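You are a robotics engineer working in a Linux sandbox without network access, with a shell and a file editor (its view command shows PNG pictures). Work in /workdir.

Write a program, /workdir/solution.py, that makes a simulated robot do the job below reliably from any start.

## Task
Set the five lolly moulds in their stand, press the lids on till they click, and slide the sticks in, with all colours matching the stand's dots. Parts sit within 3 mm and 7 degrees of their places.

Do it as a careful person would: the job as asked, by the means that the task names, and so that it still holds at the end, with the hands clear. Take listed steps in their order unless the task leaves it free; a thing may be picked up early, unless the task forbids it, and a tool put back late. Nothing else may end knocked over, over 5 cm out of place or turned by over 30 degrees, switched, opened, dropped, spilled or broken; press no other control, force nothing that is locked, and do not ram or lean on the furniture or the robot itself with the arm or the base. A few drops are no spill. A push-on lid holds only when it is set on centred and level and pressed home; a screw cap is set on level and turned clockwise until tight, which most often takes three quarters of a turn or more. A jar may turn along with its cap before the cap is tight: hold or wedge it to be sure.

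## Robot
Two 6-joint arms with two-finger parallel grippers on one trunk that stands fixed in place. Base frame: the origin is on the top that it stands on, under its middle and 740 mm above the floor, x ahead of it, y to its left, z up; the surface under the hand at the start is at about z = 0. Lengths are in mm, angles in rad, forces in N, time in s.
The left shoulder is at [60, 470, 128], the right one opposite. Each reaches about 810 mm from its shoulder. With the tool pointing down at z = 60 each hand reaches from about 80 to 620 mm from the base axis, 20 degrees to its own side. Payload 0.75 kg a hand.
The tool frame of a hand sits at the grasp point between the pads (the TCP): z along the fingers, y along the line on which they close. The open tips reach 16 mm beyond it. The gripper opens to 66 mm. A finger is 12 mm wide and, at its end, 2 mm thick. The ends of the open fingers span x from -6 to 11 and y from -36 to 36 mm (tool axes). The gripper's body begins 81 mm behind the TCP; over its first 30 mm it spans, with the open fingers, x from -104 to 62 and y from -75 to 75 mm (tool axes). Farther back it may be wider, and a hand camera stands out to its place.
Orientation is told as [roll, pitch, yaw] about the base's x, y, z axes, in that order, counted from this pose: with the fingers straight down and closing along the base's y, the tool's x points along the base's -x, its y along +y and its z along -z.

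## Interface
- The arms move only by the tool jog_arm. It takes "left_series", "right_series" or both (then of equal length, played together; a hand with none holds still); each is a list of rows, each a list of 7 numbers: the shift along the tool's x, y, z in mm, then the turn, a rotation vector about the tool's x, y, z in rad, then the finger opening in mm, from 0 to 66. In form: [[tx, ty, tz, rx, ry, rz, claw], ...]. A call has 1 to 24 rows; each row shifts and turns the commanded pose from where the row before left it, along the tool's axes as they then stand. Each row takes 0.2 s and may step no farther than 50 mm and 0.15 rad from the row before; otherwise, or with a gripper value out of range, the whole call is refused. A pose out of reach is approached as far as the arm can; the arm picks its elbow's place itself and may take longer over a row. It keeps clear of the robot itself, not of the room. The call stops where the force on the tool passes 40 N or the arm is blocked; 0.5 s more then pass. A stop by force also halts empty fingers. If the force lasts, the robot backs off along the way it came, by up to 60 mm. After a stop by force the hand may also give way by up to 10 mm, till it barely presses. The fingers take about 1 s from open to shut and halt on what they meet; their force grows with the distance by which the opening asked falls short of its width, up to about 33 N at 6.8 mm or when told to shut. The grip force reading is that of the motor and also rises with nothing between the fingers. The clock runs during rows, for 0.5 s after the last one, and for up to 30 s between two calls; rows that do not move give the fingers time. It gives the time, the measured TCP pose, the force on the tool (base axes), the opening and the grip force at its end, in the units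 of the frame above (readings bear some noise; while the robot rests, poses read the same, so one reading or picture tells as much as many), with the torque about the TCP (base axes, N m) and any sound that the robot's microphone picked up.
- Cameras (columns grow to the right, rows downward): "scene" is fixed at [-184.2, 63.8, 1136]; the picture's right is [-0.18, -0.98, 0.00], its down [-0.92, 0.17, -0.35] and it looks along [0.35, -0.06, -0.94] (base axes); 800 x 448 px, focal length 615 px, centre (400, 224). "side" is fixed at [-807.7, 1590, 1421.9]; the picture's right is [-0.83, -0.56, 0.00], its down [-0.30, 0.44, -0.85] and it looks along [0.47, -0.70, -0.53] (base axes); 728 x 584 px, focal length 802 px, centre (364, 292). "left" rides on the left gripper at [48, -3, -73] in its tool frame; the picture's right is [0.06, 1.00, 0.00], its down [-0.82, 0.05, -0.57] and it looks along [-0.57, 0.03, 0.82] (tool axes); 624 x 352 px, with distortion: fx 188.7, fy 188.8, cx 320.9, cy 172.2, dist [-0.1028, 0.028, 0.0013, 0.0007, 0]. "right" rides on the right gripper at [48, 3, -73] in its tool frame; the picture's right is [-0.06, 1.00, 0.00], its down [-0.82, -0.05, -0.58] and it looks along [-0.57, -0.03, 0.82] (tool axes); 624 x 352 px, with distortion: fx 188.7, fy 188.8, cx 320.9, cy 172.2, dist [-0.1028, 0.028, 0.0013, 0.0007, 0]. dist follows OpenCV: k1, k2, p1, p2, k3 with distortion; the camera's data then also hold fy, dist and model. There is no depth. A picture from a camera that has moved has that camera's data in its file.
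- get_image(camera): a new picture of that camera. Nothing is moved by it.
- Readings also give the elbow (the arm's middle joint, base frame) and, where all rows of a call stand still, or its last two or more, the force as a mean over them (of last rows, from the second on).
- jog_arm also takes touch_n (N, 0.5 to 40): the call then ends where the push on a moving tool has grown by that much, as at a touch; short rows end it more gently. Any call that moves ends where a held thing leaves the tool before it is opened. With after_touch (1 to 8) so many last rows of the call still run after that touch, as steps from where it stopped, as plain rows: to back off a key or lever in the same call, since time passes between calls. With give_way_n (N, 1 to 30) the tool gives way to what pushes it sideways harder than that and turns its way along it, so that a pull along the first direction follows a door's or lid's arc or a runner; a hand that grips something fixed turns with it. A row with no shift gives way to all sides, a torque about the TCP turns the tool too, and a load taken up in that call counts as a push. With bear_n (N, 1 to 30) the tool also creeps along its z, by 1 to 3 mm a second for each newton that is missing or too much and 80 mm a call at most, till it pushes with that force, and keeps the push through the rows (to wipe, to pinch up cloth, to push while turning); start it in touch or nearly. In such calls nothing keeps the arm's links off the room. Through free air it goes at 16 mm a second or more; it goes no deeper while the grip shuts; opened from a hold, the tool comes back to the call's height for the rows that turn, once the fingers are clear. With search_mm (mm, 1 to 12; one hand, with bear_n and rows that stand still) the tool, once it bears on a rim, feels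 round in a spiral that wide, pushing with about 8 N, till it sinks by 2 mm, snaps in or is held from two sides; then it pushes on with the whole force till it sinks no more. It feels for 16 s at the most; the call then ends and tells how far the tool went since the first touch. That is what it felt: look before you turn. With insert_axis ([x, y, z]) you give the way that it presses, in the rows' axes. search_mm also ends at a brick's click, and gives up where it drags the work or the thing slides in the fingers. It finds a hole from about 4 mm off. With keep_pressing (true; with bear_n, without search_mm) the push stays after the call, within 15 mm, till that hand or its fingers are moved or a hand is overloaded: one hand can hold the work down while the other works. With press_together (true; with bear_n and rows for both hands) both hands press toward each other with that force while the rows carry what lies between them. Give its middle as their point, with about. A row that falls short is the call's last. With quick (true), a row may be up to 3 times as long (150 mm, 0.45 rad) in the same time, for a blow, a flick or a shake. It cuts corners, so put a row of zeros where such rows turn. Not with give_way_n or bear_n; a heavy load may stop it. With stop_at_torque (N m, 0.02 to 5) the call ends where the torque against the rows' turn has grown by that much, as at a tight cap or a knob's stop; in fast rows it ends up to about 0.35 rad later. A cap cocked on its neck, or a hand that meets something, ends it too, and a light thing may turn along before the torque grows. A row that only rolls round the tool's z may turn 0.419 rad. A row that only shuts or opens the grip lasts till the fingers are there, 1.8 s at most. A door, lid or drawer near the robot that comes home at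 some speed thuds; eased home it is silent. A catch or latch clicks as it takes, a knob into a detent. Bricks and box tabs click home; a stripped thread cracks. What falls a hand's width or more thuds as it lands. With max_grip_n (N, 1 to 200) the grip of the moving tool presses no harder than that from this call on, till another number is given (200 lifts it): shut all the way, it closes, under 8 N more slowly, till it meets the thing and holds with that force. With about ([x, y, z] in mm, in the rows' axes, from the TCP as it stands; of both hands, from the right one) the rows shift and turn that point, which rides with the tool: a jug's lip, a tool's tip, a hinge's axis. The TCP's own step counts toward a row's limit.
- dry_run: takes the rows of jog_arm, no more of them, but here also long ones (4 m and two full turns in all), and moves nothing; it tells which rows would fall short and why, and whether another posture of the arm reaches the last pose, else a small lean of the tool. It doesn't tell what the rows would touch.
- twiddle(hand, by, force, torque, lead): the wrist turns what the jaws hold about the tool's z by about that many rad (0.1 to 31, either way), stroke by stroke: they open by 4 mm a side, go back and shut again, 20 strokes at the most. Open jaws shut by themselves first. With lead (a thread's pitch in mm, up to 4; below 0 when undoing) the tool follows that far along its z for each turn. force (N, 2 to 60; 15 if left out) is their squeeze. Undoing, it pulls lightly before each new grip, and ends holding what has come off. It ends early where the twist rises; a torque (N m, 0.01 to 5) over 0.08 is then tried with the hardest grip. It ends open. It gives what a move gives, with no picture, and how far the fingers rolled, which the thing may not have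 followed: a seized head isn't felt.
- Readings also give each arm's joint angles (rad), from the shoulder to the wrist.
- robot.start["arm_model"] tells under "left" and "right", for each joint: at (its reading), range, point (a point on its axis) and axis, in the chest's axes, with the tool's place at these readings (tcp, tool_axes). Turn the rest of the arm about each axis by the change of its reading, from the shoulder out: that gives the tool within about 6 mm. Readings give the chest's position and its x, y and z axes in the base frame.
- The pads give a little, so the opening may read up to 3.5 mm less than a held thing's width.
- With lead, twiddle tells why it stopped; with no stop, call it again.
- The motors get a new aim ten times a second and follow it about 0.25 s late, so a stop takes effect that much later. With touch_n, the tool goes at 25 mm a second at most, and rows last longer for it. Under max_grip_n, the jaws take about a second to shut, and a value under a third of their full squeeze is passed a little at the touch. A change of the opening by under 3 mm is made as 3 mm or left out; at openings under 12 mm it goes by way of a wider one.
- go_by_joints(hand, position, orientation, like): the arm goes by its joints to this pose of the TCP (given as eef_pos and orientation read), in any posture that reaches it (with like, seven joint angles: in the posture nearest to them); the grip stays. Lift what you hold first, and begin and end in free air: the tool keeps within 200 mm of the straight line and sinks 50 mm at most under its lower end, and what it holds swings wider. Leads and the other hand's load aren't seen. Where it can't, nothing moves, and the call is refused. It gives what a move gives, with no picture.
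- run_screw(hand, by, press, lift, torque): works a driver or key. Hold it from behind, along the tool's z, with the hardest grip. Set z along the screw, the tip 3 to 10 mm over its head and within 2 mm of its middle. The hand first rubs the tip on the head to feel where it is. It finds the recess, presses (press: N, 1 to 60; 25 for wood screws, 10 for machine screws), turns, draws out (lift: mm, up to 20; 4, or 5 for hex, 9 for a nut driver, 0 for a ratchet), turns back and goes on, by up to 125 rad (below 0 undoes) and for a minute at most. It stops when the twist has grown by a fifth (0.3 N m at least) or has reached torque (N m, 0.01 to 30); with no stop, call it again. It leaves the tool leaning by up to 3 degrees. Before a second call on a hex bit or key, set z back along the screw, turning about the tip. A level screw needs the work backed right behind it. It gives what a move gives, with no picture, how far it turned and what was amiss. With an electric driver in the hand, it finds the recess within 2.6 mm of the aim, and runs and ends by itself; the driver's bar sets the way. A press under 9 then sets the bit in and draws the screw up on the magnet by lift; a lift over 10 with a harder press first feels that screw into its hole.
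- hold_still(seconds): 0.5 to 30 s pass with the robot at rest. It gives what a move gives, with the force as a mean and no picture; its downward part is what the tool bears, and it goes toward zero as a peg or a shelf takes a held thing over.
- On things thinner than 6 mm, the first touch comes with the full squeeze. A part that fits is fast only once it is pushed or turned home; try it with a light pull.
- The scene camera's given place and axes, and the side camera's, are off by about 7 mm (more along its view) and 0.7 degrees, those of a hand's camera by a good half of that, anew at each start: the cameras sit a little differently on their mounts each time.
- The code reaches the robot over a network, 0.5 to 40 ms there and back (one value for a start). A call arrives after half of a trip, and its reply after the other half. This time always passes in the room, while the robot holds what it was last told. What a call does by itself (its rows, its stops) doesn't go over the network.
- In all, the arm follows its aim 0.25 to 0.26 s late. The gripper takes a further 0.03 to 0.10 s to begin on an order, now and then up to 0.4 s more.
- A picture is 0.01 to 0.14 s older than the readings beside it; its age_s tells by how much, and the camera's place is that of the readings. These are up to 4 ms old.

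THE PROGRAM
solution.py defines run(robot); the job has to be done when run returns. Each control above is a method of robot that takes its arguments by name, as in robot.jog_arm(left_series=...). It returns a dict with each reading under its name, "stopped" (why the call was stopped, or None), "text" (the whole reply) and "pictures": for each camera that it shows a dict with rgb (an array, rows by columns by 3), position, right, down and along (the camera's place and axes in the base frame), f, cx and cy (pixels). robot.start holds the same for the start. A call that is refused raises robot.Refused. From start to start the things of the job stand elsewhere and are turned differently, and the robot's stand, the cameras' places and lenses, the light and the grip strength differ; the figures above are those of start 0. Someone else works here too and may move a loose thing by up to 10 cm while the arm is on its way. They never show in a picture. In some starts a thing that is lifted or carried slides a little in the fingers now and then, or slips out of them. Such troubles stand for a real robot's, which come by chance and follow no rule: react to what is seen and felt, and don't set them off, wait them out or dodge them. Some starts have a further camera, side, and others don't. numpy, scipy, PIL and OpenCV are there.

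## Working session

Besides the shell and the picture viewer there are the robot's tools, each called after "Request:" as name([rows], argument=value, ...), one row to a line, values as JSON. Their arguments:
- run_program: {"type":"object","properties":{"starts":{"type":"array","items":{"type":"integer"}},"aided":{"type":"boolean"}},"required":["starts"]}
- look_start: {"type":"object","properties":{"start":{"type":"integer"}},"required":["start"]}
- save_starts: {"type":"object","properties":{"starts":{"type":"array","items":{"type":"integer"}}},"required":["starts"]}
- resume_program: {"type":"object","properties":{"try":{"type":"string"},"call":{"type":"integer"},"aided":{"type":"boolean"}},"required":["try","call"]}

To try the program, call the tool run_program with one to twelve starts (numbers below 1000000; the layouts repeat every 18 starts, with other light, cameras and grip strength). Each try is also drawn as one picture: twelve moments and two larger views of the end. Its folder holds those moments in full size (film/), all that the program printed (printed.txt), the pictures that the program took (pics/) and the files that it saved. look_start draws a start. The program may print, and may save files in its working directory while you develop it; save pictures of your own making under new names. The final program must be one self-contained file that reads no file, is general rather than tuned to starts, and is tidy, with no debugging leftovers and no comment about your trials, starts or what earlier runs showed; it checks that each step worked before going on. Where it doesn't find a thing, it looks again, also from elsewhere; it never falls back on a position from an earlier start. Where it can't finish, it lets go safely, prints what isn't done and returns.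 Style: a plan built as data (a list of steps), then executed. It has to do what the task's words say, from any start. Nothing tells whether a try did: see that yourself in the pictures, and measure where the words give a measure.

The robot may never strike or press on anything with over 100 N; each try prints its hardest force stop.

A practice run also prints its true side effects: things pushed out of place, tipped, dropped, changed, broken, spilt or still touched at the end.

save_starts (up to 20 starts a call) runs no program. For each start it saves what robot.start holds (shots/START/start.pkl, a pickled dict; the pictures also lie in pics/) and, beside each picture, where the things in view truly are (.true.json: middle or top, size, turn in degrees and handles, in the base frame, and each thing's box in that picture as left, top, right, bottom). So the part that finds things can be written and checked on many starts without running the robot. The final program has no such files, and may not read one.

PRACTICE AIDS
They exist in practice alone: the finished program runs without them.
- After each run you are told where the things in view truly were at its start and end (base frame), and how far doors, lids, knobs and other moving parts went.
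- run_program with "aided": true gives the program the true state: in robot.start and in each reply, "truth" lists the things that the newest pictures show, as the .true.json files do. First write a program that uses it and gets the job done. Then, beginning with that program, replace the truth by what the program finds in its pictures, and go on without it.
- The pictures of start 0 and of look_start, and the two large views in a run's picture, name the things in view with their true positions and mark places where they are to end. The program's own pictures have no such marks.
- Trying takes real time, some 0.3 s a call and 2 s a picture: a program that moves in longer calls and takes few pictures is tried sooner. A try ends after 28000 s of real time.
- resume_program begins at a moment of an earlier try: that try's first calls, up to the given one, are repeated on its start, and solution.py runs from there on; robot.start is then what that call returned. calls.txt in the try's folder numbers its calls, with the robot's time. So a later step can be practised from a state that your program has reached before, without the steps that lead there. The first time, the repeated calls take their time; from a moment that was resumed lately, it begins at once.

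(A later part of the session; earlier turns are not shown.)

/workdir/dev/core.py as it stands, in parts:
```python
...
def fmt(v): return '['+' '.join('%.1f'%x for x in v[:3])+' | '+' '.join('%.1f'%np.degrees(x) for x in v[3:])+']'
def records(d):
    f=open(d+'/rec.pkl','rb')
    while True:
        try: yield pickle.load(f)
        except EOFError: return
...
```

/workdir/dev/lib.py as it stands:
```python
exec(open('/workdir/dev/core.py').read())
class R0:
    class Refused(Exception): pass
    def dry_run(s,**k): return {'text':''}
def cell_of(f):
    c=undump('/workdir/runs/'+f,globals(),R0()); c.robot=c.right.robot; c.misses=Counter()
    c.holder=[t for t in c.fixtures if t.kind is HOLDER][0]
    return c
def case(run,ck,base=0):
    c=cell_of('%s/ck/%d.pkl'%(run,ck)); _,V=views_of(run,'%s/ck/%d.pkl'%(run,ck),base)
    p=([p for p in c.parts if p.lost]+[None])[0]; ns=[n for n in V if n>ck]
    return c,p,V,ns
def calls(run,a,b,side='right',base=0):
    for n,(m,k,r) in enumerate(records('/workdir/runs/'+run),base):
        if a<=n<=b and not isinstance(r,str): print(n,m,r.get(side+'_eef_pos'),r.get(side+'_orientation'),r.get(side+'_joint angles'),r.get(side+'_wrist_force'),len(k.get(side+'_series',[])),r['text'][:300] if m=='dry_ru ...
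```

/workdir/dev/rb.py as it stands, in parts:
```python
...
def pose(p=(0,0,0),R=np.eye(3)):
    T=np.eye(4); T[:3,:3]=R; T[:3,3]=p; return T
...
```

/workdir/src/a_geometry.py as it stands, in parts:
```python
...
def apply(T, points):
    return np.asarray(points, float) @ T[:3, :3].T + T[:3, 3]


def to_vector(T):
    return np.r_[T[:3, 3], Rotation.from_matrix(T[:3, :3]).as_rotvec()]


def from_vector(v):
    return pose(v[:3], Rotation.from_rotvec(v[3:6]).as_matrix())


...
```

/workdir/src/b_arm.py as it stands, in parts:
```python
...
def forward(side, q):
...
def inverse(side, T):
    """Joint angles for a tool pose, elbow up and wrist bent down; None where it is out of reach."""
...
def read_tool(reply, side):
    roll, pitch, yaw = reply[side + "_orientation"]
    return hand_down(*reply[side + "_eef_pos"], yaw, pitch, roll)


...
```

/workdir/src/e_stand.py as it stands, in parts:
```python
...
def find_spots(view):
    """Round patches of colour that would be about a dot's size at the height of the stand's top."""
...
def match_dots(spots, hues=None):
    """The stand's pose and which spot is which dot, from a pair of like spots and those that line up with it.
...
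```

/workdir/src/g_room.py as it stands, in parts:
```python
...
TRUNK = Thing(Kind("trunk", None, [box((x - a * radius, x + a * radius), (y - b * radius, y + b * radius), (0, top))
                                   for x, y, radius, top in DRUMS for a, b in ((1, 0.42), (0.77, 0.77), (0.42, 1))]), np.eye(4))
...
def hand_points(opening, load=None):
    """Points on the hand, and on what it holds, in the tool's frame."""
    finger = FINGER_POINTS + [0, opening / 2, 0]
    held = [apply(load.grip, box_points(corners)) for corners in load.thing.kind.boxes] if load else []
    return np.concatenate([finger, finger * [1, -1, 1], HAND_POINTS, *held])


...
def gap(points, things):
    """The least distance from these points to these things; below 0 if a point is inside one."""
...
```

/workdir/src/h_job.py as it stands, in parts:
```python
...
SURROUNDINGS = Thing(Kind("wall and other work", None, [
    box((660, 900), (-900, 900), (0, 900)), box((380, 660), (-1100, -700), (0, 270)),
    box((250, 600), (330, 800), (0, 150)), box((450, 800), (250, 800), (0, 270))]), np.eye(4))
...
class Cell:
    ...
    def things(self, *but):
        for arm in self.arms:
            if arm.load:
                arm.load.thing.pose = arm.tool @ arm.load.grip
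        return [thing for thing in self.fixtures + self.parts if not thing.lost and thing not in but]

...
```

```bash
cd /workdir && grep -n "ckpt\|DROP\|dragged\|TROUBLE\|locate_stand\|grip .* 0 {\|look_closely" runs/030_start55/log.txt | cut -c1-150 | awk '!(/locate_stand/ && c++%3)' | head -80
```

```text
1:437 == ckpt slide stick 1 in t=0
5:445 grip right 0 {'max_grip_n': 18.0} -> 10.2 18.9 None
7:451 DROP red stick
8:456 == ckpt recovered
9:471 fit look_closely red m 0.84 n 558 [-0.0 0.1 0.3 | -1.2 1.9 -0.0] at [ 231.9 -235.8    6.4]
10:471 == ckpt DRAG red stick [ 225. -215.    6.]
12:475 grip right 0 {} -> 0.0 11.4 None
15:481 dragged to [ 199. -200.    6.]
16:496 fit look_closely red m 0.84 n 538 [-0.0 0.0 0.2 | -0.9 2.2 -0.1] at [ 203.9 -210.8    5.9]
20:507 grip left 0 {'max_grip_n': 10.0} -> 20.5 8.2 None
24:522 grip right 0 {'max_grip_n': 18.0} -> 10.2 17.3 None
27:529 fit locate_stand None m 0.99 n 246 [1.0 -0.2 -1.2 | -0.0 0.0 0.1] at [ 300.9 -214.9   -0.5]
33:539 == ckpt slide stick 2 in t=139
37:547 grip right 0 {'max_grip_n': 18.0} -> 10.2 16.3 None
39:553 DROP orange stick
40:558 == ckpt recovered
41:573 fit look_closely orange m 0.78 n 509 [-0.0 -0.0 0.1 | 0.2 -0.1 0.0] at [ 372.  -124.3    5.2]
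42:573 == ckpt DRAG orange stick [ 370. -146.    5.]
44:577 grip right 0 {} -> 0.0 0.1 None
47:582 dragged to [ 396. -131.    5.]
48:597 fit look_closely orange m 0.86 n 512 [-0.1 -0.1 0.4 | 0.7 -0.2 0.1] at [419.2 -94.9   6.1]
52:605 grip right 0 {'max_grip_n': 10.0} -> 20.5 9.3 None
59:624 grip left 0 {'max_grip_n': 10.0} -> 20.5 8.6 None
63:636 grip right 0 {'max_grip_n': 18.0} -> 10.2 17.6 None
70:654 fit locate_stand None m 1.00 n 9 [0.6 -0.3 0.3 | -0.0 -0.0 0.1] at [ 301.5 -215.1   -0.2]
72:654 == ckpt slide stick 3 in t=286
76:663 grip right 0 {'max_grip_n': 18.0} -> 10.2 17.0 None
78:669 DROP yellow stick
79:674 == ckpt recovered
80:689 fit look_closely yellow m 0.76 n 558 [0.2 0.3 1.4 | -1.2 -8.5 0.2] at [ 240.8 -330.2   10.6]
81:689 == ckpt DRAG yellow stick [ 241. -308.   10.]
83:693 grip right 0 {} -> 0.0 5.8 None
86:698 dragged to [ 214. -293.   12.]
87:713 fit look_closely yellow m 0.80 n 558 [0.1 0.2 0.4 | -0.3 -15.8 0.1] at [ 241.1 -330.     8.8]
88:713 fit look_closely yellow m 0.59 n 347 [0.2 2.7 -3.2 | -4.8 -1.2 -0.2] at [ 240.8 -272.7    5.7]
92:721 grip right 0 {'max_grip_n': 10.0} -> 20.5 9.5 None
99:741 grip left 0 {'max_grip_n': 10.0} -> 20.5 9.1 None
103:759 grip right 0 {'max_grip_n': 18.0} -> 10.2 16.2 None
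112:780 == ckpt slide stick 4 in t=458
116:788 grip right 0 {'max_grip_n': 18.0} -> 10.2 15.9 None
118:794 DROP green stick
119:799 == ckpt recovered
120:814 fit look_closely green m 0.79 n 539 [-0.1 0.0 -0.0 | -0.2 0.8 -0.0] at [ 378.5 -278.2    4.8]
121:814 fit look_closely green m 0.59 n 323 [0.5 -0.8 -5.4 | -14.3 -2.4 -0.4] at [ 365.6 -222.4    8.8]
122:814 fit look_closely green m 0.46 n 388 [0.4 -1.4 -4.9 | 3.4 1.9 -1.5] at [ 363.6 -224.1  102.6]
126:822 grip right 0 {'max_grip_n': 10.0} -> 20.5 8.4 None
144:842 grip left 0 {'max_grip_n': 10.0} -> 20.5 8.7 None
148:856 grip right 0 {'max_grip_n': 18.0} -> 10.2 17.0 None
151:863 fit locate_stand None m 0.48 n 235 [2.2 3.3 0.6 | -0.0 0.0 -0.9] at [ 303.  -211.6    0.3]
158:884 fit locate_stand None m 1.00 n 222 [-0.8 0.0 0.5 | 0.0 -0.0 -0.1] at [ 301.5 -222.7   -0. ]
164:898 == ckpt slide stick 5 in t=604
168:907 grip right 0 {'max_grip_n': 18.0} -> 10.2 17.8 None
170:913 DROP blue stick
171:918 == ckpt recovered
172:933 fit look_closely blue m 0.86 n 508 [0.0 -0.0 0.2 | 0.2 0.6 0.0] at [ 236.9 -169.9    5.9]
173:933 == ckpt DRAG blue stick [ 238. -192.    6.]
175:937 grip right 0 {} -> 0.0 15.9 None
178:942 dragged to [ 212. -177.    6.]
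179:957 fit look_closely blue m 0.80 n 515 [0.2 -0.2 0.5 | 0.6 -5.9 -0.3] at [ 236.2 -165.8    5.7]
180:957 == ckpt DRAG blue stick [ 236. -188.    5.]
182:961 grip right 0 {} -> 0.0 17.6 None
185:966 dragged to [ 210. -173.    5.]
186:981 fit look_closely blue m 0.81 n 514 [-0.0 -0.1 0.1 | 0.0 2.2 0.1] at [ 186.8 -134.     6.3]
190:991 grip right 0 {'max_grip_n': 10.0} -> 20.5 8.6 None
197:1010 grip left 0 {'max_grip_n': 10.0} -> 20.5 9.0 None
201:1022 grip right 0 {'max_grip_n': 18.0} -> 10.2 17.9 None
208:1040 fit locate_stand None m 0.00 n 0 [-0.0 -0.0 0.0 | 0.0 0.0 -0.0] at [ 301.5 -222.7    0. ]
210:1040 == ckpt draw the hands clear t=790
```

```bash
cd /workdir && sed -n '123,163p' runs/030_start55/log.txt | grep -v "measure_hold" | cut -c1-140; cat > /tmp/a.py <<'E'
exec(open('/workdir/dev/lib.py').read())
for n,(m,k,r) in enumerate(records('/workdir/runs/030_start55'),437):
    if isinstance(r,str) or m!='jog_arm': continue
    if 476<=n<=481 or 578<=n<=581 or 694<=n<=697 or 938<=n<=941 or 962<=n<=965 or 815<=n<=862:
        s=list(k)[0][:-7]; print(n,s,r[s+'_eef_pos'],r[s+'_orientation'],r[s+'_wrist_force'],len(k[s+'_series']),r[s+'_width'],r.get('heard') or '')
E
python3 /tmp/a.py
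```

```text
818 fit locate green m 0.91 n 169 [0.3 -1.8 2.2 | 0.2 0.1 0.5] at [ 379.  -280.     6.9]
820 fit locate green m 0.93 n 167 [0.1 0.3 -0.8 | 0.3 0.1 -0.3] at [ 379.  -279.7    5.9]
821 settle right 0 [-0.3 -0.7 -1.4 | -0.2 0.1 -0.5]
822 grip right 0 {'max_grip_n': 10.0} -> 20.5 8.4 None
831 grip right 32.5 {} -> 32.3 0.0 None
838 fit locate green m 0.89 n 183 [2.6 0.9 1.0 | 0.0 0.5 1.7] at [240.6  30.2   6.2]
840 fit locate green m 0.88 n 183 [-0.3 0.0 0.5 | 0.0 0.7 -0.0] at [240.3  30.2   6.9]
841 settle left 0 [-0.7 1.1 -1.1 | 0.0 -0.0 -0.3]
842 grip left 0 {'max_grip_n': 10.0} -> 20.5 8.7 None
851 fit hand_over green m 0.84 n 80 [-3.8 -0.8 2.7 | -1.3 -0.3 -0.8] at [259.7  42.3 169.6]
855 settle right 2 [0.9 -0.3 1.2 | 0.3 0.3 0.4]
856 grip right 0 {'max_grip_n': 18.0} -> 10.2 17.0 None
857 grip left 40.5 {} -> 40.3 0.2 None
863 fit locate_stand None m 0.48 n 235 [2.2 3.3 0.6 | -0.0 0.0 -0.9] at [ 303.  -211.6    0.3]
863 fit locate_seated green m 0.34 n 154 [0.6 -0.9 -0.1 | 0.0 0.0 -0.3] at [ 301.2 -266.4   94.1]
875 fit locate_stand None m 0.51 n 225 [2.4 3.5 0.6 | 0.0 0.0 -0.9] at [ 303.2 -211.4    0.3]
875 fit locate_seated green m 0.33 n 154 [0.3 0.0 0.4 | -0.0 -0.0 0.1] at [ 300.9 -265.5   94.6]
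881 fit locate_stand None m 0.99 n 255 [-0.1 -0.1 -0.5 | 0.0 -0.0 0.3] at [ 302.3 -222.8   -0.5]
884 fit locate_stand None m 1.00 n 222 [-0.8 0.0 0.5 | 0.0 -0.0 -0.1] at [ 301.5 -222.7   -0. ]
884 fit locate_seated green m 0.83 n 154 [0.4 -0.8 -0.6 | 0.1 0.0 0.2] at [ 300.8 -274.    93.9]
890 settle right 4 [1.0 -1.1 -1.8 | 0.1 -0.4 0.2]
894 grip right 18.2 {} -> 18.2 0.1 None
898 fit locate_stand None m 1.00 n 12 [0.2 -0.1 0.1 | -0.0 0.0 0.1] at [ 301.7 -222.8    0. ]
898 fit locate_seated green m 0.95 n 62 [0.9 -0.0 0.2 | -0.6 0.0 0.7] at [ 301.9 -274.2  148.8]
476 right [220.1, -213.2, 42.2] [0.021, -0.256, -0.026] [-0.3, 1.3, 1.9] 6 0.0 
477 right [222.4, -210.8, 44.0] [0.017, -0.26, -0.018] [-2.8, -4.8, -0.4] 1 0.0 
478 right [224.9, -209.6, 29.4] [0.035, -0.264, -0.021] [-2.2, -0.1, 16.0] 3 0.0 
479 right [171.5, -180.9, 25.0] [0.031, -0.25, -0.028] [-0.9, -5.3, -0.1] 7 0.0 
480 right [153.1, -181.7, 104.6] [0.037, -0.246, -0.032] [0.9, 0.2, -3.9] 9 0.0 
481 right [151.7, -180.8, 104.8] [0.037, -0.248, -0.024] [0.5, 1.0, -3.2] 1 30.0 
578 right [381.2, -145.7, 43.5] [0.235, -0.012, 1.028] [2.1, 0.0, 2.0] 6 0.0 
579 right [380.0, -143.9, 26.9] [0.241, -0.016, 1.018] [0.5, -0.5, 7.9] 4 0.0 
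580 right [431.0, -113.9, 26.8] [0.244, -0.018, 1.021] [-9.3, -6.9, 4.5] 7 0.0 
581 right [446.9, -124.2, 98.8] [0.243, -0.008, 1.016] [1.7, 3.2, -3.2] 9 0.0 
694 right [227.9, -305.9, 45.5] [0.019, -0.494, -0.016] [-0.2, 1.8, 3.3] 6 0.0 
695 right [234.8, -304.6, 30.2] [0.028, -0.501, -0.026] [-3.0, -0.4, 7.5] 3 0.0 
696 right [181.6, -274.1, 30.1] [0.028, -0.499, -0.028] [1.1, -4.8, -0.2] 7 0.0 
697 right [145.6, -275.1, 103.3] [0.043, -0.496, -0.037] [0.1, 0.3, -4.4] 9 0.0 
817 right [404.4, -316.2, 82.0] [0.153, -0.584, 1.765] [1.5, 0.5, 2.1] 11 28.1 
819 right [395.2, -296.7, 53.1] [0.15, -0.593, 1.775] [2.4, 0.2, 2.7] 3 28.1 
821 right [386.3, -279.9, 23.8] [0.154, -0.593, 1.777] [2.5, -2.6, 4.3] 3 28.1 
822 right [386.4, -279.9, 23.8] [0.152, -0.593, 1.775] [3.5, -2.4, 7.5] 1 20.5 
823 right [384.4, -279.1, 98.1] [0.15, -0.589, 1.764] [-1.0, -0.6, -4.0] 5 20.5 
826 right [291.3, -26.8, 201.0] [-0.134, -0.454, 0.325] [-3.5, -7.6, -2.3] 24 20.5 
827 right [237.2, 30.8, 97.3] [0.157, -0.666, -0.037] [-0.8, 1.1, 2.4] 10 20.5 
828 right [240.9, 30.6, 47.0] [0.16, -0.672, -0.034] [0.1, 1.0, 2.2] 4 20.5 
830 right [238.6, 31.9, 26.9] [0.152, -0.675, -0.033] [0.9, 0.3, 3.9] 4 20.5 
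831 right [238.0, 31.6, 24.9] [0.152, -0.672, -0.028] [0.1, 1.9, 1.5] 1 32.3 
832 right [191.7, 22.9, 82.8] [0.147, -0.67, -0.028] [0.9, 1.7, -3.9] 5 32.3 
834 right [298.9, -403.2, 295.4] [-0.01, -0.031, 0.271] [3.6, 2.4, 3.7] 19 32.3 
837 left [277.4, 19.8, 92.1] [-0.032, -0.042, -0.023] [-2.0, 8.1, 0.0] 14 40.3 
839 left [283.4, 21.6, 55.0] [-0.035, -0.023, 0.019] [0.6, -0.4, 2.7] 4 40.3 
841 left [282.3, 22.5, 21.4] [-0.037, -0.017, 0.014] [0.3, -2.3, 2.7] 3 40.3 
842 left [281.0, 23.6, 18.8] [-0.03, -0.009, 0.012] [-2.5, 5.2, 2.0] 1 20.5 
843 left [281.1, 21.4, 94.2] [-0.031, -0.015, 0.012] [0.4, -2.1, -3.4] 5 20.5 
846 left [292.4, 57.3, 144.2] [-0.038, 0.754, 0.506] [6.5, -7.1, -0.4] 11 20.5 
849 right [206.7, 24.1, 222.2] [-0.794, -0.025, 2.098] [0.4, -7.6, -1.8] 20 24.1 
850 right [235.5, 39.0, 196.5] [-0.794, -0.033, 2.084] [-0.9, -7.7, -0.8] 3 24.1 
852 right [244.1, 39.9, 190.1] [-0.824, -0.049, 2.086] [0.8, 8.0, 0.8] 1 24.1 
853 right [260.5, 49.4, 167.9] [-0.818, -0.044, 2.091] [-2.2, -8.1, -0.4] 3 24.1 
854 right [260.0, 49.0, 167.4] [-0.813, -0.042, 2.093] [-0.6, 0.2, -4.5] 1 24.1 
855 right [261.5, 48.7, 169.6] [-0.822, -0.049, 2.079] [0.6, 0.1, -2.4] 1 24.1 
856 right [261.1, 49.2, 171.6] [-0.824, -0.054, 2.083] [-0.7, 2.5, -0.6] 1 10.2 
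857 left [292.9, 59.1, 146.6] [-0.038, 0.757, 0.509] [-0.4, 0.3, -2.0] 1 40.3 
858 left [337.7, 83.8, 197.1] [-0.046, 0.747, 0.508] [-8.3, 5.6, -3.7] 5 40.3 
860 left [284.2, 346.3, 294.1] [0.01, -0.058, -0.51] [3.4, -3.3, 3.6] 14 40.3 
862 right [349.9, -263.5, 246.2] [0.023, -0.028, -0.01] [5.1, 3.7, 3.0] 22 10.2 
938 right [224.7, -189.1, 39.7] [0.023, -0.497, -0.017] [0.0, 1.6, 3.9] 6 0.0 
939 right [231.3, -186.4, 29.6] [0.04, -0.504, -0.025] [-5.8, -2.9, 17.6] 3 0.0 
940 right [179.9, -158.1, 22.5] [0.035, -0.494, -0.035] [0.7, -6.0, 1.4] 7 0.0 
941 right [143.6, -158.2, 95.5] [0.04, -0.496, -0.038] [0.4, 0.2, -3.4] 10 0.0 
962 right [228.1, -182.6, 43.0] [-0.239, 0.11, 2.063] [-0.3, 1.2, 3.2] 6 0.0 
963 right [233.6, -181.7, 27.7] [-0.239, 0.103, 2.061] [-3.8, -2.2, 13.9] 3 0.0 
964 right [185.4, -150.6, 28.0] [-0.239, 0.098, 2.054] [1.4, -5.4, 7.3] 8 0.0 
965 right [161.3, -152.7, 103.1] [-0.223, 0.099, 2.058] [0.3, -0.4, -4.3] 9 0.0 
```

```bash
cd /workdir && cat > /tmp/a.py <<'E'
exec(open('/workdir/dev/lib.py').read())
c,p,V,ns=case('030_start55',799,437)
for n in V:
    if 775<n<864:
        v=V[n]; place,pairs=match_dots(find_spots(v),c.hues)
        print(n,v.side,None if place is None else fmt(to_vector(place)),len(pairs))
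aim=None
for n,(m,k,r) in enumerate(records('/workdir/runs/030_start55'),437):
    if isinstance(r,str): continue
    if m=='jog_arm' and 'right_series' in k:
        if n in (825,826,834,862):
            T=last
            out=[]
            for row in k['right_series']:
                T=T@from_vector(np.array(row[:6])); q=inverse('right',T)
                A=forward('right',q+c.right.offsets); pts=apply(A,hand_points(r['right_width']))
                out.append('%d'%gap(pts,[t for t in c.things() if t.pose[1,3]>-380 and t.kind not in (TRUNK.kind,SURROUNDINGS.kind)]))
            print(n,*out)
        last=read_tool(r,'right')
E
python3 /tmp/a.py
```

```text
780 right None 0
784 right None 0
786 right None 0
802 right None 0
805 right None 0
808 right None 0
811 right None 0
814 right None 0
818 right None 0
820 right None 0
824 right None 0
829 right None 0
838 left None 0
840 left None 0
847 left None 0
851 right None 0
863 right None 0
826 26 46 63 86 95 86 76 67 60 53 48 44 42 40 35 31 33 24 20 25 29 40 55 72
834 63 48 34 22 19 -3 5 19 35 48 60 81 100 100 100 100 100 100 100
862 86 75 66 61 61 51 43 40 44 50 57 58 62 66 66 67 70 74 79 86 90 90
```

```bash
cd /workdir && ls && wc -l src/*.py && cat src/a_geometry.py src/b_arm.py
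```

```text
__pycache__
dev
pics
runs
shots
solution.py
src
start0
v
   97 src/a_geometry.py
  219 src/b_arm.py
  178 src/c_shapes.py
  206 src/d_vision.py
  105 src/e_stand.py
  128 src/f_finding.py
  107 src/g_room.py
  146 src/h_job.py
  365 src/i_handling.py
  214 src/j_fitting.py
   50 src/z_run.py
 1815 total
"""Lolly set: seat five moulds in their stand, press the lids on, slide the sticks in.

Each arm first learns its joint offsets and its camera's mount from the stand's dots. The left hand
lifts each lying mould and passes it to the right hand, which does all the fitting. Parts are located
by fitting their outlines to the hand cameras' pictures: on the table, in the fingers and in place.
Lengths are in mm and angles in rad; a pose is a 4 x 4 matrix.
"""
from collections import Counter, namedtuple
from contextlib import suppress
from dataclasses import dataclass
from itertools import combinations, islice, product

import cv2
import numpy as np
from scipy.optimize import least_squares, linear_sum_assignment
from scipy.spatial.transform import Rotation


class Trouble(Exception):
    """A step did not work out."""


# ---------------------------------------------------------------- poses

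def rx(a):
    c, s = np.cos(a), np.sin(a)
    return np.array([[1, 0, 0], [0, c, -s], [0, s, c]])


def ry(a):
    c, s = np.cos(a), np.sin(a)
    return np.array([[c, 0, s], [0, 1, 0], [-s, 0, c]])


def rz(a):
    c, s = np.cos(a), np.sin(a)
    return np.array([[c, -s, 0], [s, c, 0], [0, 0, 1]])


def pose(place=(0, 0, 0), turn=np.eye(3)):
    T = np.eye(4)
    T[:3, :3], T[:3, 3] = turn, place
    return T


def shift(x=0.0, y=0.0, z=0.0):
    return pose((x, y, z))


def turned(turn):
    return pose((0, 0, 0), turn)


def inv(T):
    return pose(-T[:3, :3].T @ T[:3, 3], T[:3, :3].T)


def apply(T, points):
    return np.asarray(points, float) @ T[:3, :3].T + T[:3, 3]


def to_vector(T):
    return np.r_[T[:3, 3], Rotation.from_matrix(T[:3, :3]).as_rotvec()]


def from_vector(v):
    return pose(v[:3], Rotation.from_rotvec(v[3:6]).as_matrix())


def norm(v):
    return np.linalg.norm(v, axis=-1)


def unit(v):
    return v / np.maximum(norm(v), 1e-9)[..., None]


def apart(A, B):
    """Distance and angle between two poses."""
    v = to_vector(inv(A) @ B)
    return norm(v[:3]), norm(v[3:])


def blend(A, B, share):
    return A @ from_vector(to_vector(inv(A) @ B) * share)


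def heading(v):
    return np.arctan2(v[1], v[0])


DOWN = np.diag([-1.0, 1.0, -1.0])
HALF_TURN = turned(rz(np.pi))


def hand_down(x, y, z, yaw=0.0, pitch=0.0, roll=0.0):
    return pose((x, y, z), rz(yaw) @ ry(pitch) @ rx(roll) @ DOWN)


# ---------------------------------------------------------------- the arms

MIRROR = {"right": 1, "left": -1}
SHOULDER = np.array([60.0, -470.0, 128.0])
UPPER_ARM, FOREARM, HAND = np.array([60.0, 0.0, 300.0]), 300.0, 199.7
LOWEST = np.array([-3.05, -1.81, 0.04, -3.05, -1.83, -3.05])
HIGHEST = np.array([3.05, 1.22, 3.10, 3.05, 2.19, 3.05])
FRICTION = np.array([0.006, 0.011, 0.0095, 0.004, 0.003, 0.006])   # by how much a moving joint trails its aim
SAG = np.array([0.0, 0.016, 0.009, 0.0, -0.001, 0.0])              # by how much it hangs below its aim
OPEN = 66.0


def shoulder(side):
    return SHOULDER * [1, MIRROR[side], 1]


def forward(side, q):
    s = MIRROR[side]
    R = rz(s * q[0]) @ ry(q[1])
    place = shoulder(side) + R @ UPPER_ARM
    R = R @ ry(q[2])
    place = place + FOREARM * R[:, 2]
    R = R @ rz(s * q[3]) @ ry(q[4]) @ rz(s * q[5])
    return pose(place + HAND * R[:, 2], R)


def inverse(side, T):
    """Joint angles for a tool pose, elbow up and wrist bent down; None where it is out of reach."""
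    s = MIRROR[side]
    wrist = T[:3, 3] - HAND * T[:3, 2] - shoulder(side)
    out, upper, crook = np.hypot(*wrist[:2]), norm(UPPER_ARM), np.arctan2(UPPER_ARM[0], UPPER_ARM[2])
    cosine = (wrist @ wrist - upper ** 2 - FOREARM ** 2) / (2 * upper * FOREARM)
    if abs(cosine) > 1:
        return None
    bend = np.arccos(cosine)
    lift = np.arctan2(out, wrist[2]) - np.arctan2(FOREARM * np.sin(bend), upper + FOREARM * cosine) - crook
    W = (rz(heading(wrist)) @ ry(lift + bend + crook)).T @ T[:3, :3]
    return np.array([s * heading(wrist), lift, bend + crook, s * np.arctan2(W[1, 2], W[0, 2]),
                     np.arccos(np.clip(W[2, 2], -1, 1)), s * np.arctan2(W[2, 1], -W[2, 0])])


def jacobian(side, q, point=(0, 0, 0)):
    """How a point of the tool moves and turns (base axes) with each joint."""
    T = forward(side, q)
    columns = []
    for step in np.eye(6) * 1e-5:
        N = forward(side, q + step)
        spin = N[:3, :3] @ T[:3, :3].T
        columns.append(np.r_[apply(N, point) - apply(T, point), spin[2, 1], spin[0, 2], spin[1, 0]] / 1e-5)
    return np.array(columns).T


def read_tool(reply, side):
    roll, pitch, yaw = reply[side + "_orientation"]
    return hand_down(*reply[side + "_eef_pos"], yaw, pitch, roll)


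def read_camera(picture):
    axes = np.c_[picture["right"], picture["down"], picture["along"]]
    return pose(picture["position"], Rotation.from_matrix(axes).as_matrix())


class Arm:
    """One arm. It is told true poses, and makes up for its joints' offsets, sag and friction."""

    def __init__(self, robot, side):
        self.robot, self.side = robot, side
        self.offsets = np.zeros(6)                  # true joint angles less the read ones
        self.given_mount = inv(read_tool(robot.start, side)) @ read_camera(robot.start["pictures"][side])
        self.mount = self.given_mount               # the camera's true pose on the tool
        self.read_bias = np.zeros(6)                # joint angles by the pictures' data less those by the readings
        self.trim, self.way = -SAG, np.zeros(6)     # mean aim less reading; which way each joint last went
        self.opening, self.heard, self.load = OPEN, "", None
        self.white = np.ones(3)
        self.note(robot.start)
        self.aim = self.read + self.trim

    @property
    def joints(self):
        return self.read + self.offsets

    @property
    def tool(self):
        return forward(self.side, self.joints)

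    def note(self, reply):
        read = inverse(self.side, read_tool(reply, self.side))
        if read is None or reply[self.side + "_joint angles"][3] < 0.45:
            read = np.delete(reply[self.side + "_joint angles"], 2)
        self.read = read + self.read_bias
        self.width, self.grip_force = reply[self.side + "_width"], reply[self.side + "_grip_force"]
        self.heard += str(reply.get("heard") or "")
        self.reply = reply

    def solve(self, T, margin=0.05):
        """True joint angles for a tool pose, or None if they are near the end of their range or near a dead point."""
        q = inverse(self.side, T)
        out = norm((apply(T, (0, 0, -HAND)) - shoulder(self.side))[:2])
        if q is None or q[2] < 0.35 + margin or q[4] < 0.25 or out < 100:
            return None
        read = q - self.offsets
        return q if np.all(read > LOWEST + margin) and np.all(read < HIGHEST - margin) else None

    def go_by_joints(self, q):
        """Go to these true joint angles by a call that takes its aim whole, so that no error of earlier steps is left in it."""
        aim = np.clip(q - self.offsets - SAG, LOWEST, HIGHEST)
        aim[2] = max(aim[2], 0.35)
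        T = forward(self.side, aim)
        self.note(self.robot.go_by_joints(
            hand=self.side, position=T[:3, 3].tolist(), like=np.insert(aim, 2, 0.0).tolist(),
            orientation=Rotation.from_matrix(T[:3, :3] @ DOWN).as_euler("xyz").tolist()))
        self.aim, self.trim, self.way = aim, -SAG, np.zeros(6)

    def rows_through(self, aims):
        poses = [forward(self.side, aim) for aim in [self.aim, *aims]]
        return [to_vector(inv(A) @ B).tolist() + [self.opening] for A, B in zip(poses, poses[1:])]

    def can_follow(self, path, then=()):
        """Whether the arm can go along these true joint angles, and `then` to each of some more, without meeting the robot's body."""
        stops = [*path[::-1][::len(path) // (23 - len(then)) + 1][::-1], *then]
        rows = self.rows_through([q - self.offsets + self.trim for q in stops])
        return not rows or "fall short" not in self.robot.dry_run(**{self.side + "_series": rows})["text"]

    def send(self, aims, rest=0, **options):
        """Go through these aims, in rows that the robot accepts, and rest for so many rows."""
        stops = [self.aim]
        for aim in aims:
            distance, angle = apart(forward(self.side, stops[-1]), forward(self.side, aim))
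            stops += list(np.linspace(stops[-1], aim, int(max(distance / 44, angle / 0.13)) + 2)[1:])
        rows = self.rows_through(stops[1:]) + [[0.0] * 6 + [self.opening]] * rest
        for first in range(0, len(rows), 24):
            self.note(self.robot.jog_arm(**{self.side + "_series": rows[first:first + 24]}, **options))
            if self.reply["stopped"]:
                self.aim = self.read
                if self.load and f"({self.side} hand): the held thing left" in self.reply["stopped"]:
                    self.lose_load()
                raise Trouble(self.reply["stopped"].split(";")[0])
            if "out of reach" in self.reply["text"]:
                self.aim = self.read + self.trim + FRICTION * self.way
                raise Trouble(f"the {self.side} arm fell short")
        self.aim = stops[-1]
        if self.load and self.width < 5:
            self.lose_load()
            raise Trouble("the held thing left the fingers")

    def lose_load(self):
        part, grip = self.load
        part.pose, part.lost, self.load = self.tool @ grip, True, None

    def learn(self, before):
        """In free air, what is left between aim and reading tells how far the joints that moved hang below their aim."""
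        lead = self.aim - self.read
        trim = np.where(np.abs(self.read - before) > 0.0015, 0.3 * self.trim + 0.7 * (lead - FRICTION * self.way), self.trim)
        trim = np.clip(trim, lead - FRICTION, lead + FRICTION)
        distance, angle = apart(forward(self.side, self.read), forward(self.side, self.read + trim + SAG))
        if distance > 30 or angle > 0.08:
            raise Trouble(f"the {self.side} arm is held up")
        self.trim = np.clip(trim, -SAG - 0.06, -SAG + 0.06)

    def follow(self, path, rest=0, free=True):
        """Go through these true joint angles; `free` if nothing is to be touched."""
        aims, before, last = [], self.read, self.joints
        for q in path:
            moves = np.abs(q - last) > 0.0012
            self.way, last = np.where(moves, np.sign(q - last), self.way), np.where(moves, q, last)
            aims.append(q - self.offsets + self.trim + FRICTION * self.way)
        self.send(aims, rest)
        if free:
            self.learn(before)

    def line_to(self, T, pace=30.0):
        distance, angle = apart(self.tool, T)
        count = int(max(distance / pace, angle * 350 / pace)) + 1
        path = [inverse(self.side, blend(self.tool, T, k / count)) for k in range(1, count + 1)]
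        if any(q is None for q in path) or np.abs(np.diff([self.joints] + path, axis=0)).max() > 1:
            raise Trouble(f"the {self.side} arm cannot go straight there")
        return path

    def move(self, T, pace=30.0, rest=0, free=True):
        self.follow(self.line_to(T, pace), rest, free)

    def settle(self, T, within=1.0, point=(0, 0, 0), tries=6):
        """Bring a point of the tool to its place. The light wrist joints take up what the heavy ones stick short of."""
        for _ in range(tries):
            miss = np.r_[apply(T, point) - apply(self.tool, point),
                         Rotation.from_matrix(T[:3, :3] @ self.tool[:3, :3].T).as_rotvec()]
            if norm(miss[:3] @ T[:3, :3] * [1, 1, 0.5]) < within and norm(miss[3:]) < 0.008 + 0.008 * within:
                return
            if norm(miss[:3]) > 14:
                raise Trouble(f"the {self.side} arm is held up")
            J = jacobian(self.side, self.joints, point)
            step = np.linalg.lstsq(J, miss, rcond=None)[0]
            loose = np.abs(step) > [0.003, 0.004, 0.004, 0, 0, 0]
            weights = np.array([1, 1, 0.3, 40, 40, 40])
            step = np.zeros(6)
            step[loose] = np.linalg.lstsq(J[:, loose] * weights[:, None], miss * weights, rcond=None)[0]
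            self.nudge(step)

    def nudge(self, step):
        """Move the joints by small steps, each from the edge of its friction."""
        go = np.abs(step) > 0.0008
        self.way = np.where(go, np.sign(step), self.way)
        before = self.read
        self.send([np.where(go, self.read + step + self.trim + FRICTION * self.way, self.aim)])
        self.learn(before)

    def grip(self, opening, **options):
        self.opening = float(min(opening, OPEN))
        self.send([], rest=1, **options)

    def look(self):
        picture = self.robot.get_image(camera=self.side)["pictures"][self.side]
        read = inverse(self.side, read_camera(picture) @ inv(self.given_mount))
        if read is not None and np.abs(read - self.read).max() < 0.02:
            self.read_bias = self.read_bias + 0.6 * (read - self.read)
            self.read = read
        return View(picture, self)
```

```bash
cd /workdir && cat src/g_room.py src/h_job.py
```

```text
# ---------------------------------------------------------------- keeping clear

FINGER_SECTIONS = np.array([(-81, -32, 29, 27), (-38, -30, 24, 24), (-25, -21, 19, 18.5), (16, -5, 10, 2.5)])   # z, x from, x to, thickness
HAND_BOXES = [box((-28, 22), (-75, 75), (-106, -81)), box((22, 64), (-22, 22), (-112, -66)),
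              box((-116, -28), (-23, 23), (-140, -86)), box((-34, 34), (-34, 34), (-235, -106))]
FINGER_POINTS = np.concatenate([box_points(box((low, high), (0, thickness), (z, z))) for z in np.r_[-81:-20:12, -16:17:4]
                                for low, high, thickness in [[np.interp(z, FINGER_SECTIONS[:, 0], c) for c in FINGER_SECTIONS.T[1:]]]])
HAND_POINTS = np.concatenate([box_points(corners, 16) for corners in HAND_BOXES])
HAND_KIND = Kind("hand", None, HAND_BOXES + [box((-32, 29), (-60, 60), (-81, 16))])
FINGER = Kind("finger", Shape([Loft((27, 12, 1, -55), (7.5, 1.3, 1, 0))]), [])     # its origin is the middle of its tip
DRUMS = [(0, 0, 46, 70), (0, 0, 30, 900)] + [(60, y, radius, top) for y in (-470, 470) for radius, top in ((100, 10), (74, 162))]
TRUNK = Thing(Kind("trunk", None, [box((x - a * radius, x + a * radius), (y - b * radius, y + b * radius), (0, top))
                                   for x, y, radius, top in DRUMS for a, b in ((1, 0.42), (0.77, 0.77), (0.42, 1))]), np.eye(4))
HOME = {"right": hand_down(300, -400, 290, 0.3), "left": hand_down(280, 350, 290, -0.5)}
ROOMY = 22.0


def hand_points(opening, load=None):
    """Points on the hand, and on what it holds, in the tool's frame."""
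    finger = FINGER_POINTS + [0, opening / 2, 0]
    held = [apply(load.grip, box_points(corners)) for corners in load.thing.kind.boxes] if load else []
    return np.concatenate([finger, finger * [1, -1, 1], HAND_POINTS, *held])


def fingers(arm):
    return [Thing(FINGER, arm.tool @ pose((2, s * (arm.width / 2 + 1.3), 16), rx(s * 0.195))) for s in (1, -1)]


def gap(points, things):
    """The least distance from these points to these things; below 0 if a point is inside one."""
    least, middle = 100.0, (points.min(0) + points.max(0)) / 2
    reach = norm(points - middle).max()
    for thing in things:
        to_own = inv(thing.pose)
        for corners in thing.kind.boxes:
            centre, half = corners.mean(0), np.diff(corners, axis=0)[0] / 2
            if norm(np.maximum(np.abs(apply(to_own, middle) - centre) - half, 0)) < reach + least:
                over = np.abs(apply(to_own, points) - centre) - half
                least = min(least, (norm(np.maximum(over, 0)) + np.minimum(over.max(1), 0)).min())
    return least


def raised(arm, q, height):
    """The same posture with the tool at least this high, drawn in as far as that needs."""
    T = forward(arm.side, q)
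    inward = unit((shoulder(arm.side) - T[:3, 3]) * [1, 1, 0])
    for back in range(0, 260, 20):
        higher = arm.solve(pose(inward * back + [0, 0, max(height - T[2, 3], 0)]) @ T)
        if higher is not None and np.abs(higher - q).max() < 1.5:
            return higher
    return q


def swing(side, start, goal, pace=36.0):
    """Joint angles along the straight line between two postures, easing in and out."""
    poses = [forward(side, q) for q in np.linspace(start, goal, 7)]
    length = sum(max(distance, 330 * angle) for distance, angle in map(apart, poses, poses[1:]))
    steps = np.minimum(np.arange(int(length / pace) + 2) + 1, 2.0)
    shares = np.cumsum(np.minimum(steps, steps[::-1]))
    return [start + (goal - start) * share for share in shares / shares[-1]]


def route(arm, goal, things):
    """A way to these joint angles that keeps clear of the things: straight if that will do, else over them, else None."""
    points = hand_points(max(arm.width, arm.opening), arm.load)

    def clear(q):
        placed = apply(forward(arm.side, q), points)
        return min(gap(placed, things), placed[:, 2].min() + 10)

    start, home = arm.joints, arm.solve(HOME[arm.side])
    lowest = min(forward(arm.side, q)[2, 3] for q in (start, goal))
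    needed = min(ROOMY, clear(start), clear(goal)) - 1.5
    ways = [[]] + [[raised(arm, start, height), raised(arm, goal, height)] for height in (lowest + 70, 220, 300)]
    ways += [[ways[k][0], home, ways[k][1]] for k in (2, 3)]
    tight = []
    for way in ways:
        stops = [start] + way + [goal]
        path = [q for a, b in zip(stops, stops[1:]) if np.abs(a - b).max() > 1e-6 for q in swing(arm.side, a, b)]
        least = min(map(clear, path), default=needed)
        if least < needed:
            tight.append((least, path))
        elif arm.can_follow(path):
            return path
    for least, path in sorted(tight, key=lambda pair: -pair[0]):
        if least >= min(needed - 2, 8) and arm.can_follow(path):
            return path
    return None


SIGHT = np.array([-0.12, 0.0, 0.993])     # from the camera to the middle of what the fingers leave in view, tool axes


def leaning(yaw, lean, toward):
    """The tool's axes with the fingers down, turned by yaw, and then leant so that they point toward a heading."""
    return rz(toward) @ ry(-lean) @ rz(yaw - toward) @ DOWN


def gaze(arm, target, distance, axes):
    """The tool's pose with these axes from which the camera has the target in view."""
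    return pose(np.asarray(target) - axes @ (distance * SIGHT + arm.mount[:3, 3]), axes)


def bearing(arm, place):
    return heading(np.asarray(place) - shoulder(arm.side))


# ---------------------------------------------------------------- the job

Load = namedtuple("Load", "thing grip")     # a held thing and its pose in the tool's frame
SURROUNDINGS = Thing(Kind("wall and other work", None, [
    box((660, 900), (-900, 900), (0, 900)), box((380, 660), (-1100, -700), (0, 270)),
    box((250, 600), (330, 800), (0, 150)), box((450, 800), (250, 800), (0, 270))]), np.eye(4))
UNSEEN = Thing(Kind("what is not yet surveyed", None, [box((-100, 900), (-900, 900), (0, 150)),
                                                       box((560, 900), (-900, 900), (0, 270))]), np.eye(4))
# Views of the stand: the tool's turn from the arm's bearing, its lean, the lean's heading from the bearing, the distance.
CALIBRATION_VIEWS = {
    "right": [(-0.9, 0.0, 0, 190), (0.6, 0.0, 0, 270), (1.7, 0.35, 1.6, 230), (0.6, 0.5, 0, 230), (-0.9, 0.4, -1.6, 240),
              (-2.2, 0.2, 3.1, 200), (-0.9, 0.45, 1.2, 250)],
    "left": [(0, 0.7, 0, 300), (0.9, 0.55, 0, 230), (0, 0.6, 0.6, 220), (-1.2, 0.6, 0, 280), (0, 0.6, -0.6, 250),
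             (0, 0.9, 0, 240)]}

SURVEY = {"right": [(30, -610), (170, -520), (100, -330), (150, -130), (330, -330), (310, -520), (500, -500), (480, -330), (470, -150)],
          "left": [(460, 120), (450, -60), (300, 120), (290, -30), (150, 120), (150, -60)]}
MOULD_AREA = np.array([(0.0, -300.0), (640.0, 300.0)])


class Cell:
    """The two arms and what is known of the table."""

    def __init__(self, robot):
        self.robot = robot
        self.arms = self.right, self.left = Arm(robot, "right"), Arm(robot, "left")
        self.fixtures, self.parts = [TRUNK, SURROUNDINGS, UNSEEN], []
        self.stand, self.hues, self.colours = None, None, None      # with the hue and the colour of each slot
        self.holder, self.placed = None, {}                         # placed: (kind's name, slot) -> part
        self.misses = Counter()                                     # (part, id of a grip) -> how often that went wrong
        self.chance = np.random.default_rng(0)

    def other(self, arm):
        return self.left if arm is self.right else self.right

    def things(self, *but):
        for arm in self.arms:
            if arm.load:
                arm.load.thing.pose = arm.tool @ arm.load.grip
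        return [thing for thing in self.fixtures + self.parts if not thing.lost and thing not in but]

    def screens(self, *but):
        """What may hide something else from view."""
        return [thing for thing in self.things(*but) if thing.kind.shape]

    def around(self, arm):
        """What this arm must keep clear of."""
        return self.things(arm.load and arm.load.thing) + [Thing(HAND_KIND, self.other(arm).tool)]

    def loose(self, kind, colour=None):
        return [part for part in self.parts if part.kind is kind and part.colour == colour and part not in self.placed.values()]

    def way_to(self, arm, T):
        goal = arm.solve(T)
        return None if goal is None else route(arm, goal, self.around(arm))

    def travel(self, arm, T):
        way = self.way_to(arm, T)
        if way is None:
            raise Trouble(f"the {arm.side} arm has no clear way there")
        arm.follow(way, rest=1)

    def park(self, arm):
        if apart(arm.tool, HOME[arm.side])[0] > 25:
            self.travel(arm, HOME[arm.side])

    def view_of(self, arm, target, distance, turn=0.0, lean=0.0, toward=0.0):
        """Look at a place as asked, or else from farther off or more aslant, as reach and room allow."""
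        ahead, points = bearing(arm, target), hand_points(arm.width, arm.load)
        choices = product(np.arange(-0.6, 0.9, 0.1), range(-60, 150, 20))
        for slant, back in sorted(choices, key=lambda choice: abs(choice[0]) + abs(choice[1]) / 400):
            T = gaze(arm, target, distance + back, rz(ahead) @ ry(-slant) @ leaning(turn, lean, toward))
            if arm.solve(T, margin=0.12) is not None and gap(apply(T, points), self.around(arm)) > ROOMY:
                if way := self.way_to(arm, T):
                    arm.follow(way, rest=1)
                    return arm.look()
        return None

    def views_over(self, arm, places, distance=330, height=10):
        """Views from above, each from a little elsewhere than any before it."""
        targets = [(*(place + self.chance.uniform(-15, 15, 2)), height) for place in np.reshape(places, (-1, 2))]
        views = [self.view_of(arm, target, distance, turn=-bearing(arm, target)) for target in targets]
        return [view for view in views if view]


def get_ready(cell):
    for arm in (cell.left, cell.right):
        arm.white = white_balance([arm.robot.start["pictures"][arm.side]["rgb"]])
        arm.go_by_joints(arm.joints)
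        cell.park(arm)


def find_stand(cell):
    """Find the stand and its colours, and calibrate both arms on its dots."""
    arms, sightings = cell.arms, []
    for y, x in product((-220, -60, -380), (335, 410, 250)):
        for view in cell.views_over(cell.right, (x, y), 300, STAND_TOP):
            cell.right.white = white_balance([view.raw])
            view.update(cell.right)
            place, pairs = match_dots(find_spots(view))
            sightings += [(view, pairs)] if pairs else []
        if sightings:
            break
    else:
        raise Trouble("the stand was not found")
    cell.hues = np.array([np.mean([spot.hue for dot, spot in pairs.items() if dot // 2 == slot]) for slot in range(len(SLOTS))])
    cell.colours = [list(HUES)[rank] for rank in np.argsort(np.argsort(cell.hues))]
    for count, arm in enumerate(arms, 1):
        for turn, lean, toward, distance in CALIBRATION_VIEWS[arm.side]:
            target = apply(place, (0, 0 if arm is cell.right else 40, STAND_TOP))
            view = cell.view_of(arm, target, distance, turn, lean, toward)
            if view:
                arm.white = white_balance([v.raw for v, _ in sightings if v.side == arm.side] + [view.raw])
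                view.update(arm)
                _, pairs = match_dots(find_spots(view), cell.hues)
                sightings += [(view, pairs)] if pairs else []
        place, miss = calibrate(arms[:count], sightings, place)
        if miss > 0.6 or sum(view.side == arm.side for view, _ in sightings) < 3:
            raise Trouble(f"the {arm.side} arm could not be calibrated")
        cell.park(arm)
    cell.stand = Thing(STAND, place)


def survey(cell):
    """Find the card, the sticks, the lids and the moulds."""
    views = {"right": [], "left": []}
    for _ in range(2):
        for arm in cell.arms:
            views[arm.side] += cell.views_over(arm, SURVEY[arm.side])
            cell.park(arm)
        card = find_card(views["right"] + views["left"], cell.stand)
        behind = [cell.stand, card] if card else [cell.stand]
        cell.holder, sticks = find_sticks(views["right"], behind)
        if card and sticks:
            break
    if not sticks:
        raise Trouble("the sticks were not found")
    behind.append(cell.holder)
    cell.fixtures, cell.parts = [TRUNK, SURROUNDINGS, *behind], sticks
    wanted = [(LID_UPRIGHT, colour, views["right"], TABLE, 1) for colour in HUES]
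    for rest, colour, showing, area, count in wanted + [(MOULD_LYING, None, views["right"] + views["left"], MOULD_AREA, len(SLOTS))]:
        found = find(rest, colour, showing, behind + sticks, area, count)
        cell.parts = cell.parts + [Thing(rest.kind, result.pose, colour) for result in found]
        cell.parts += [Thing(rest.kind, shift(*area.mean(0)), colour, lost=True) for _ in range(count - len(found))]
```

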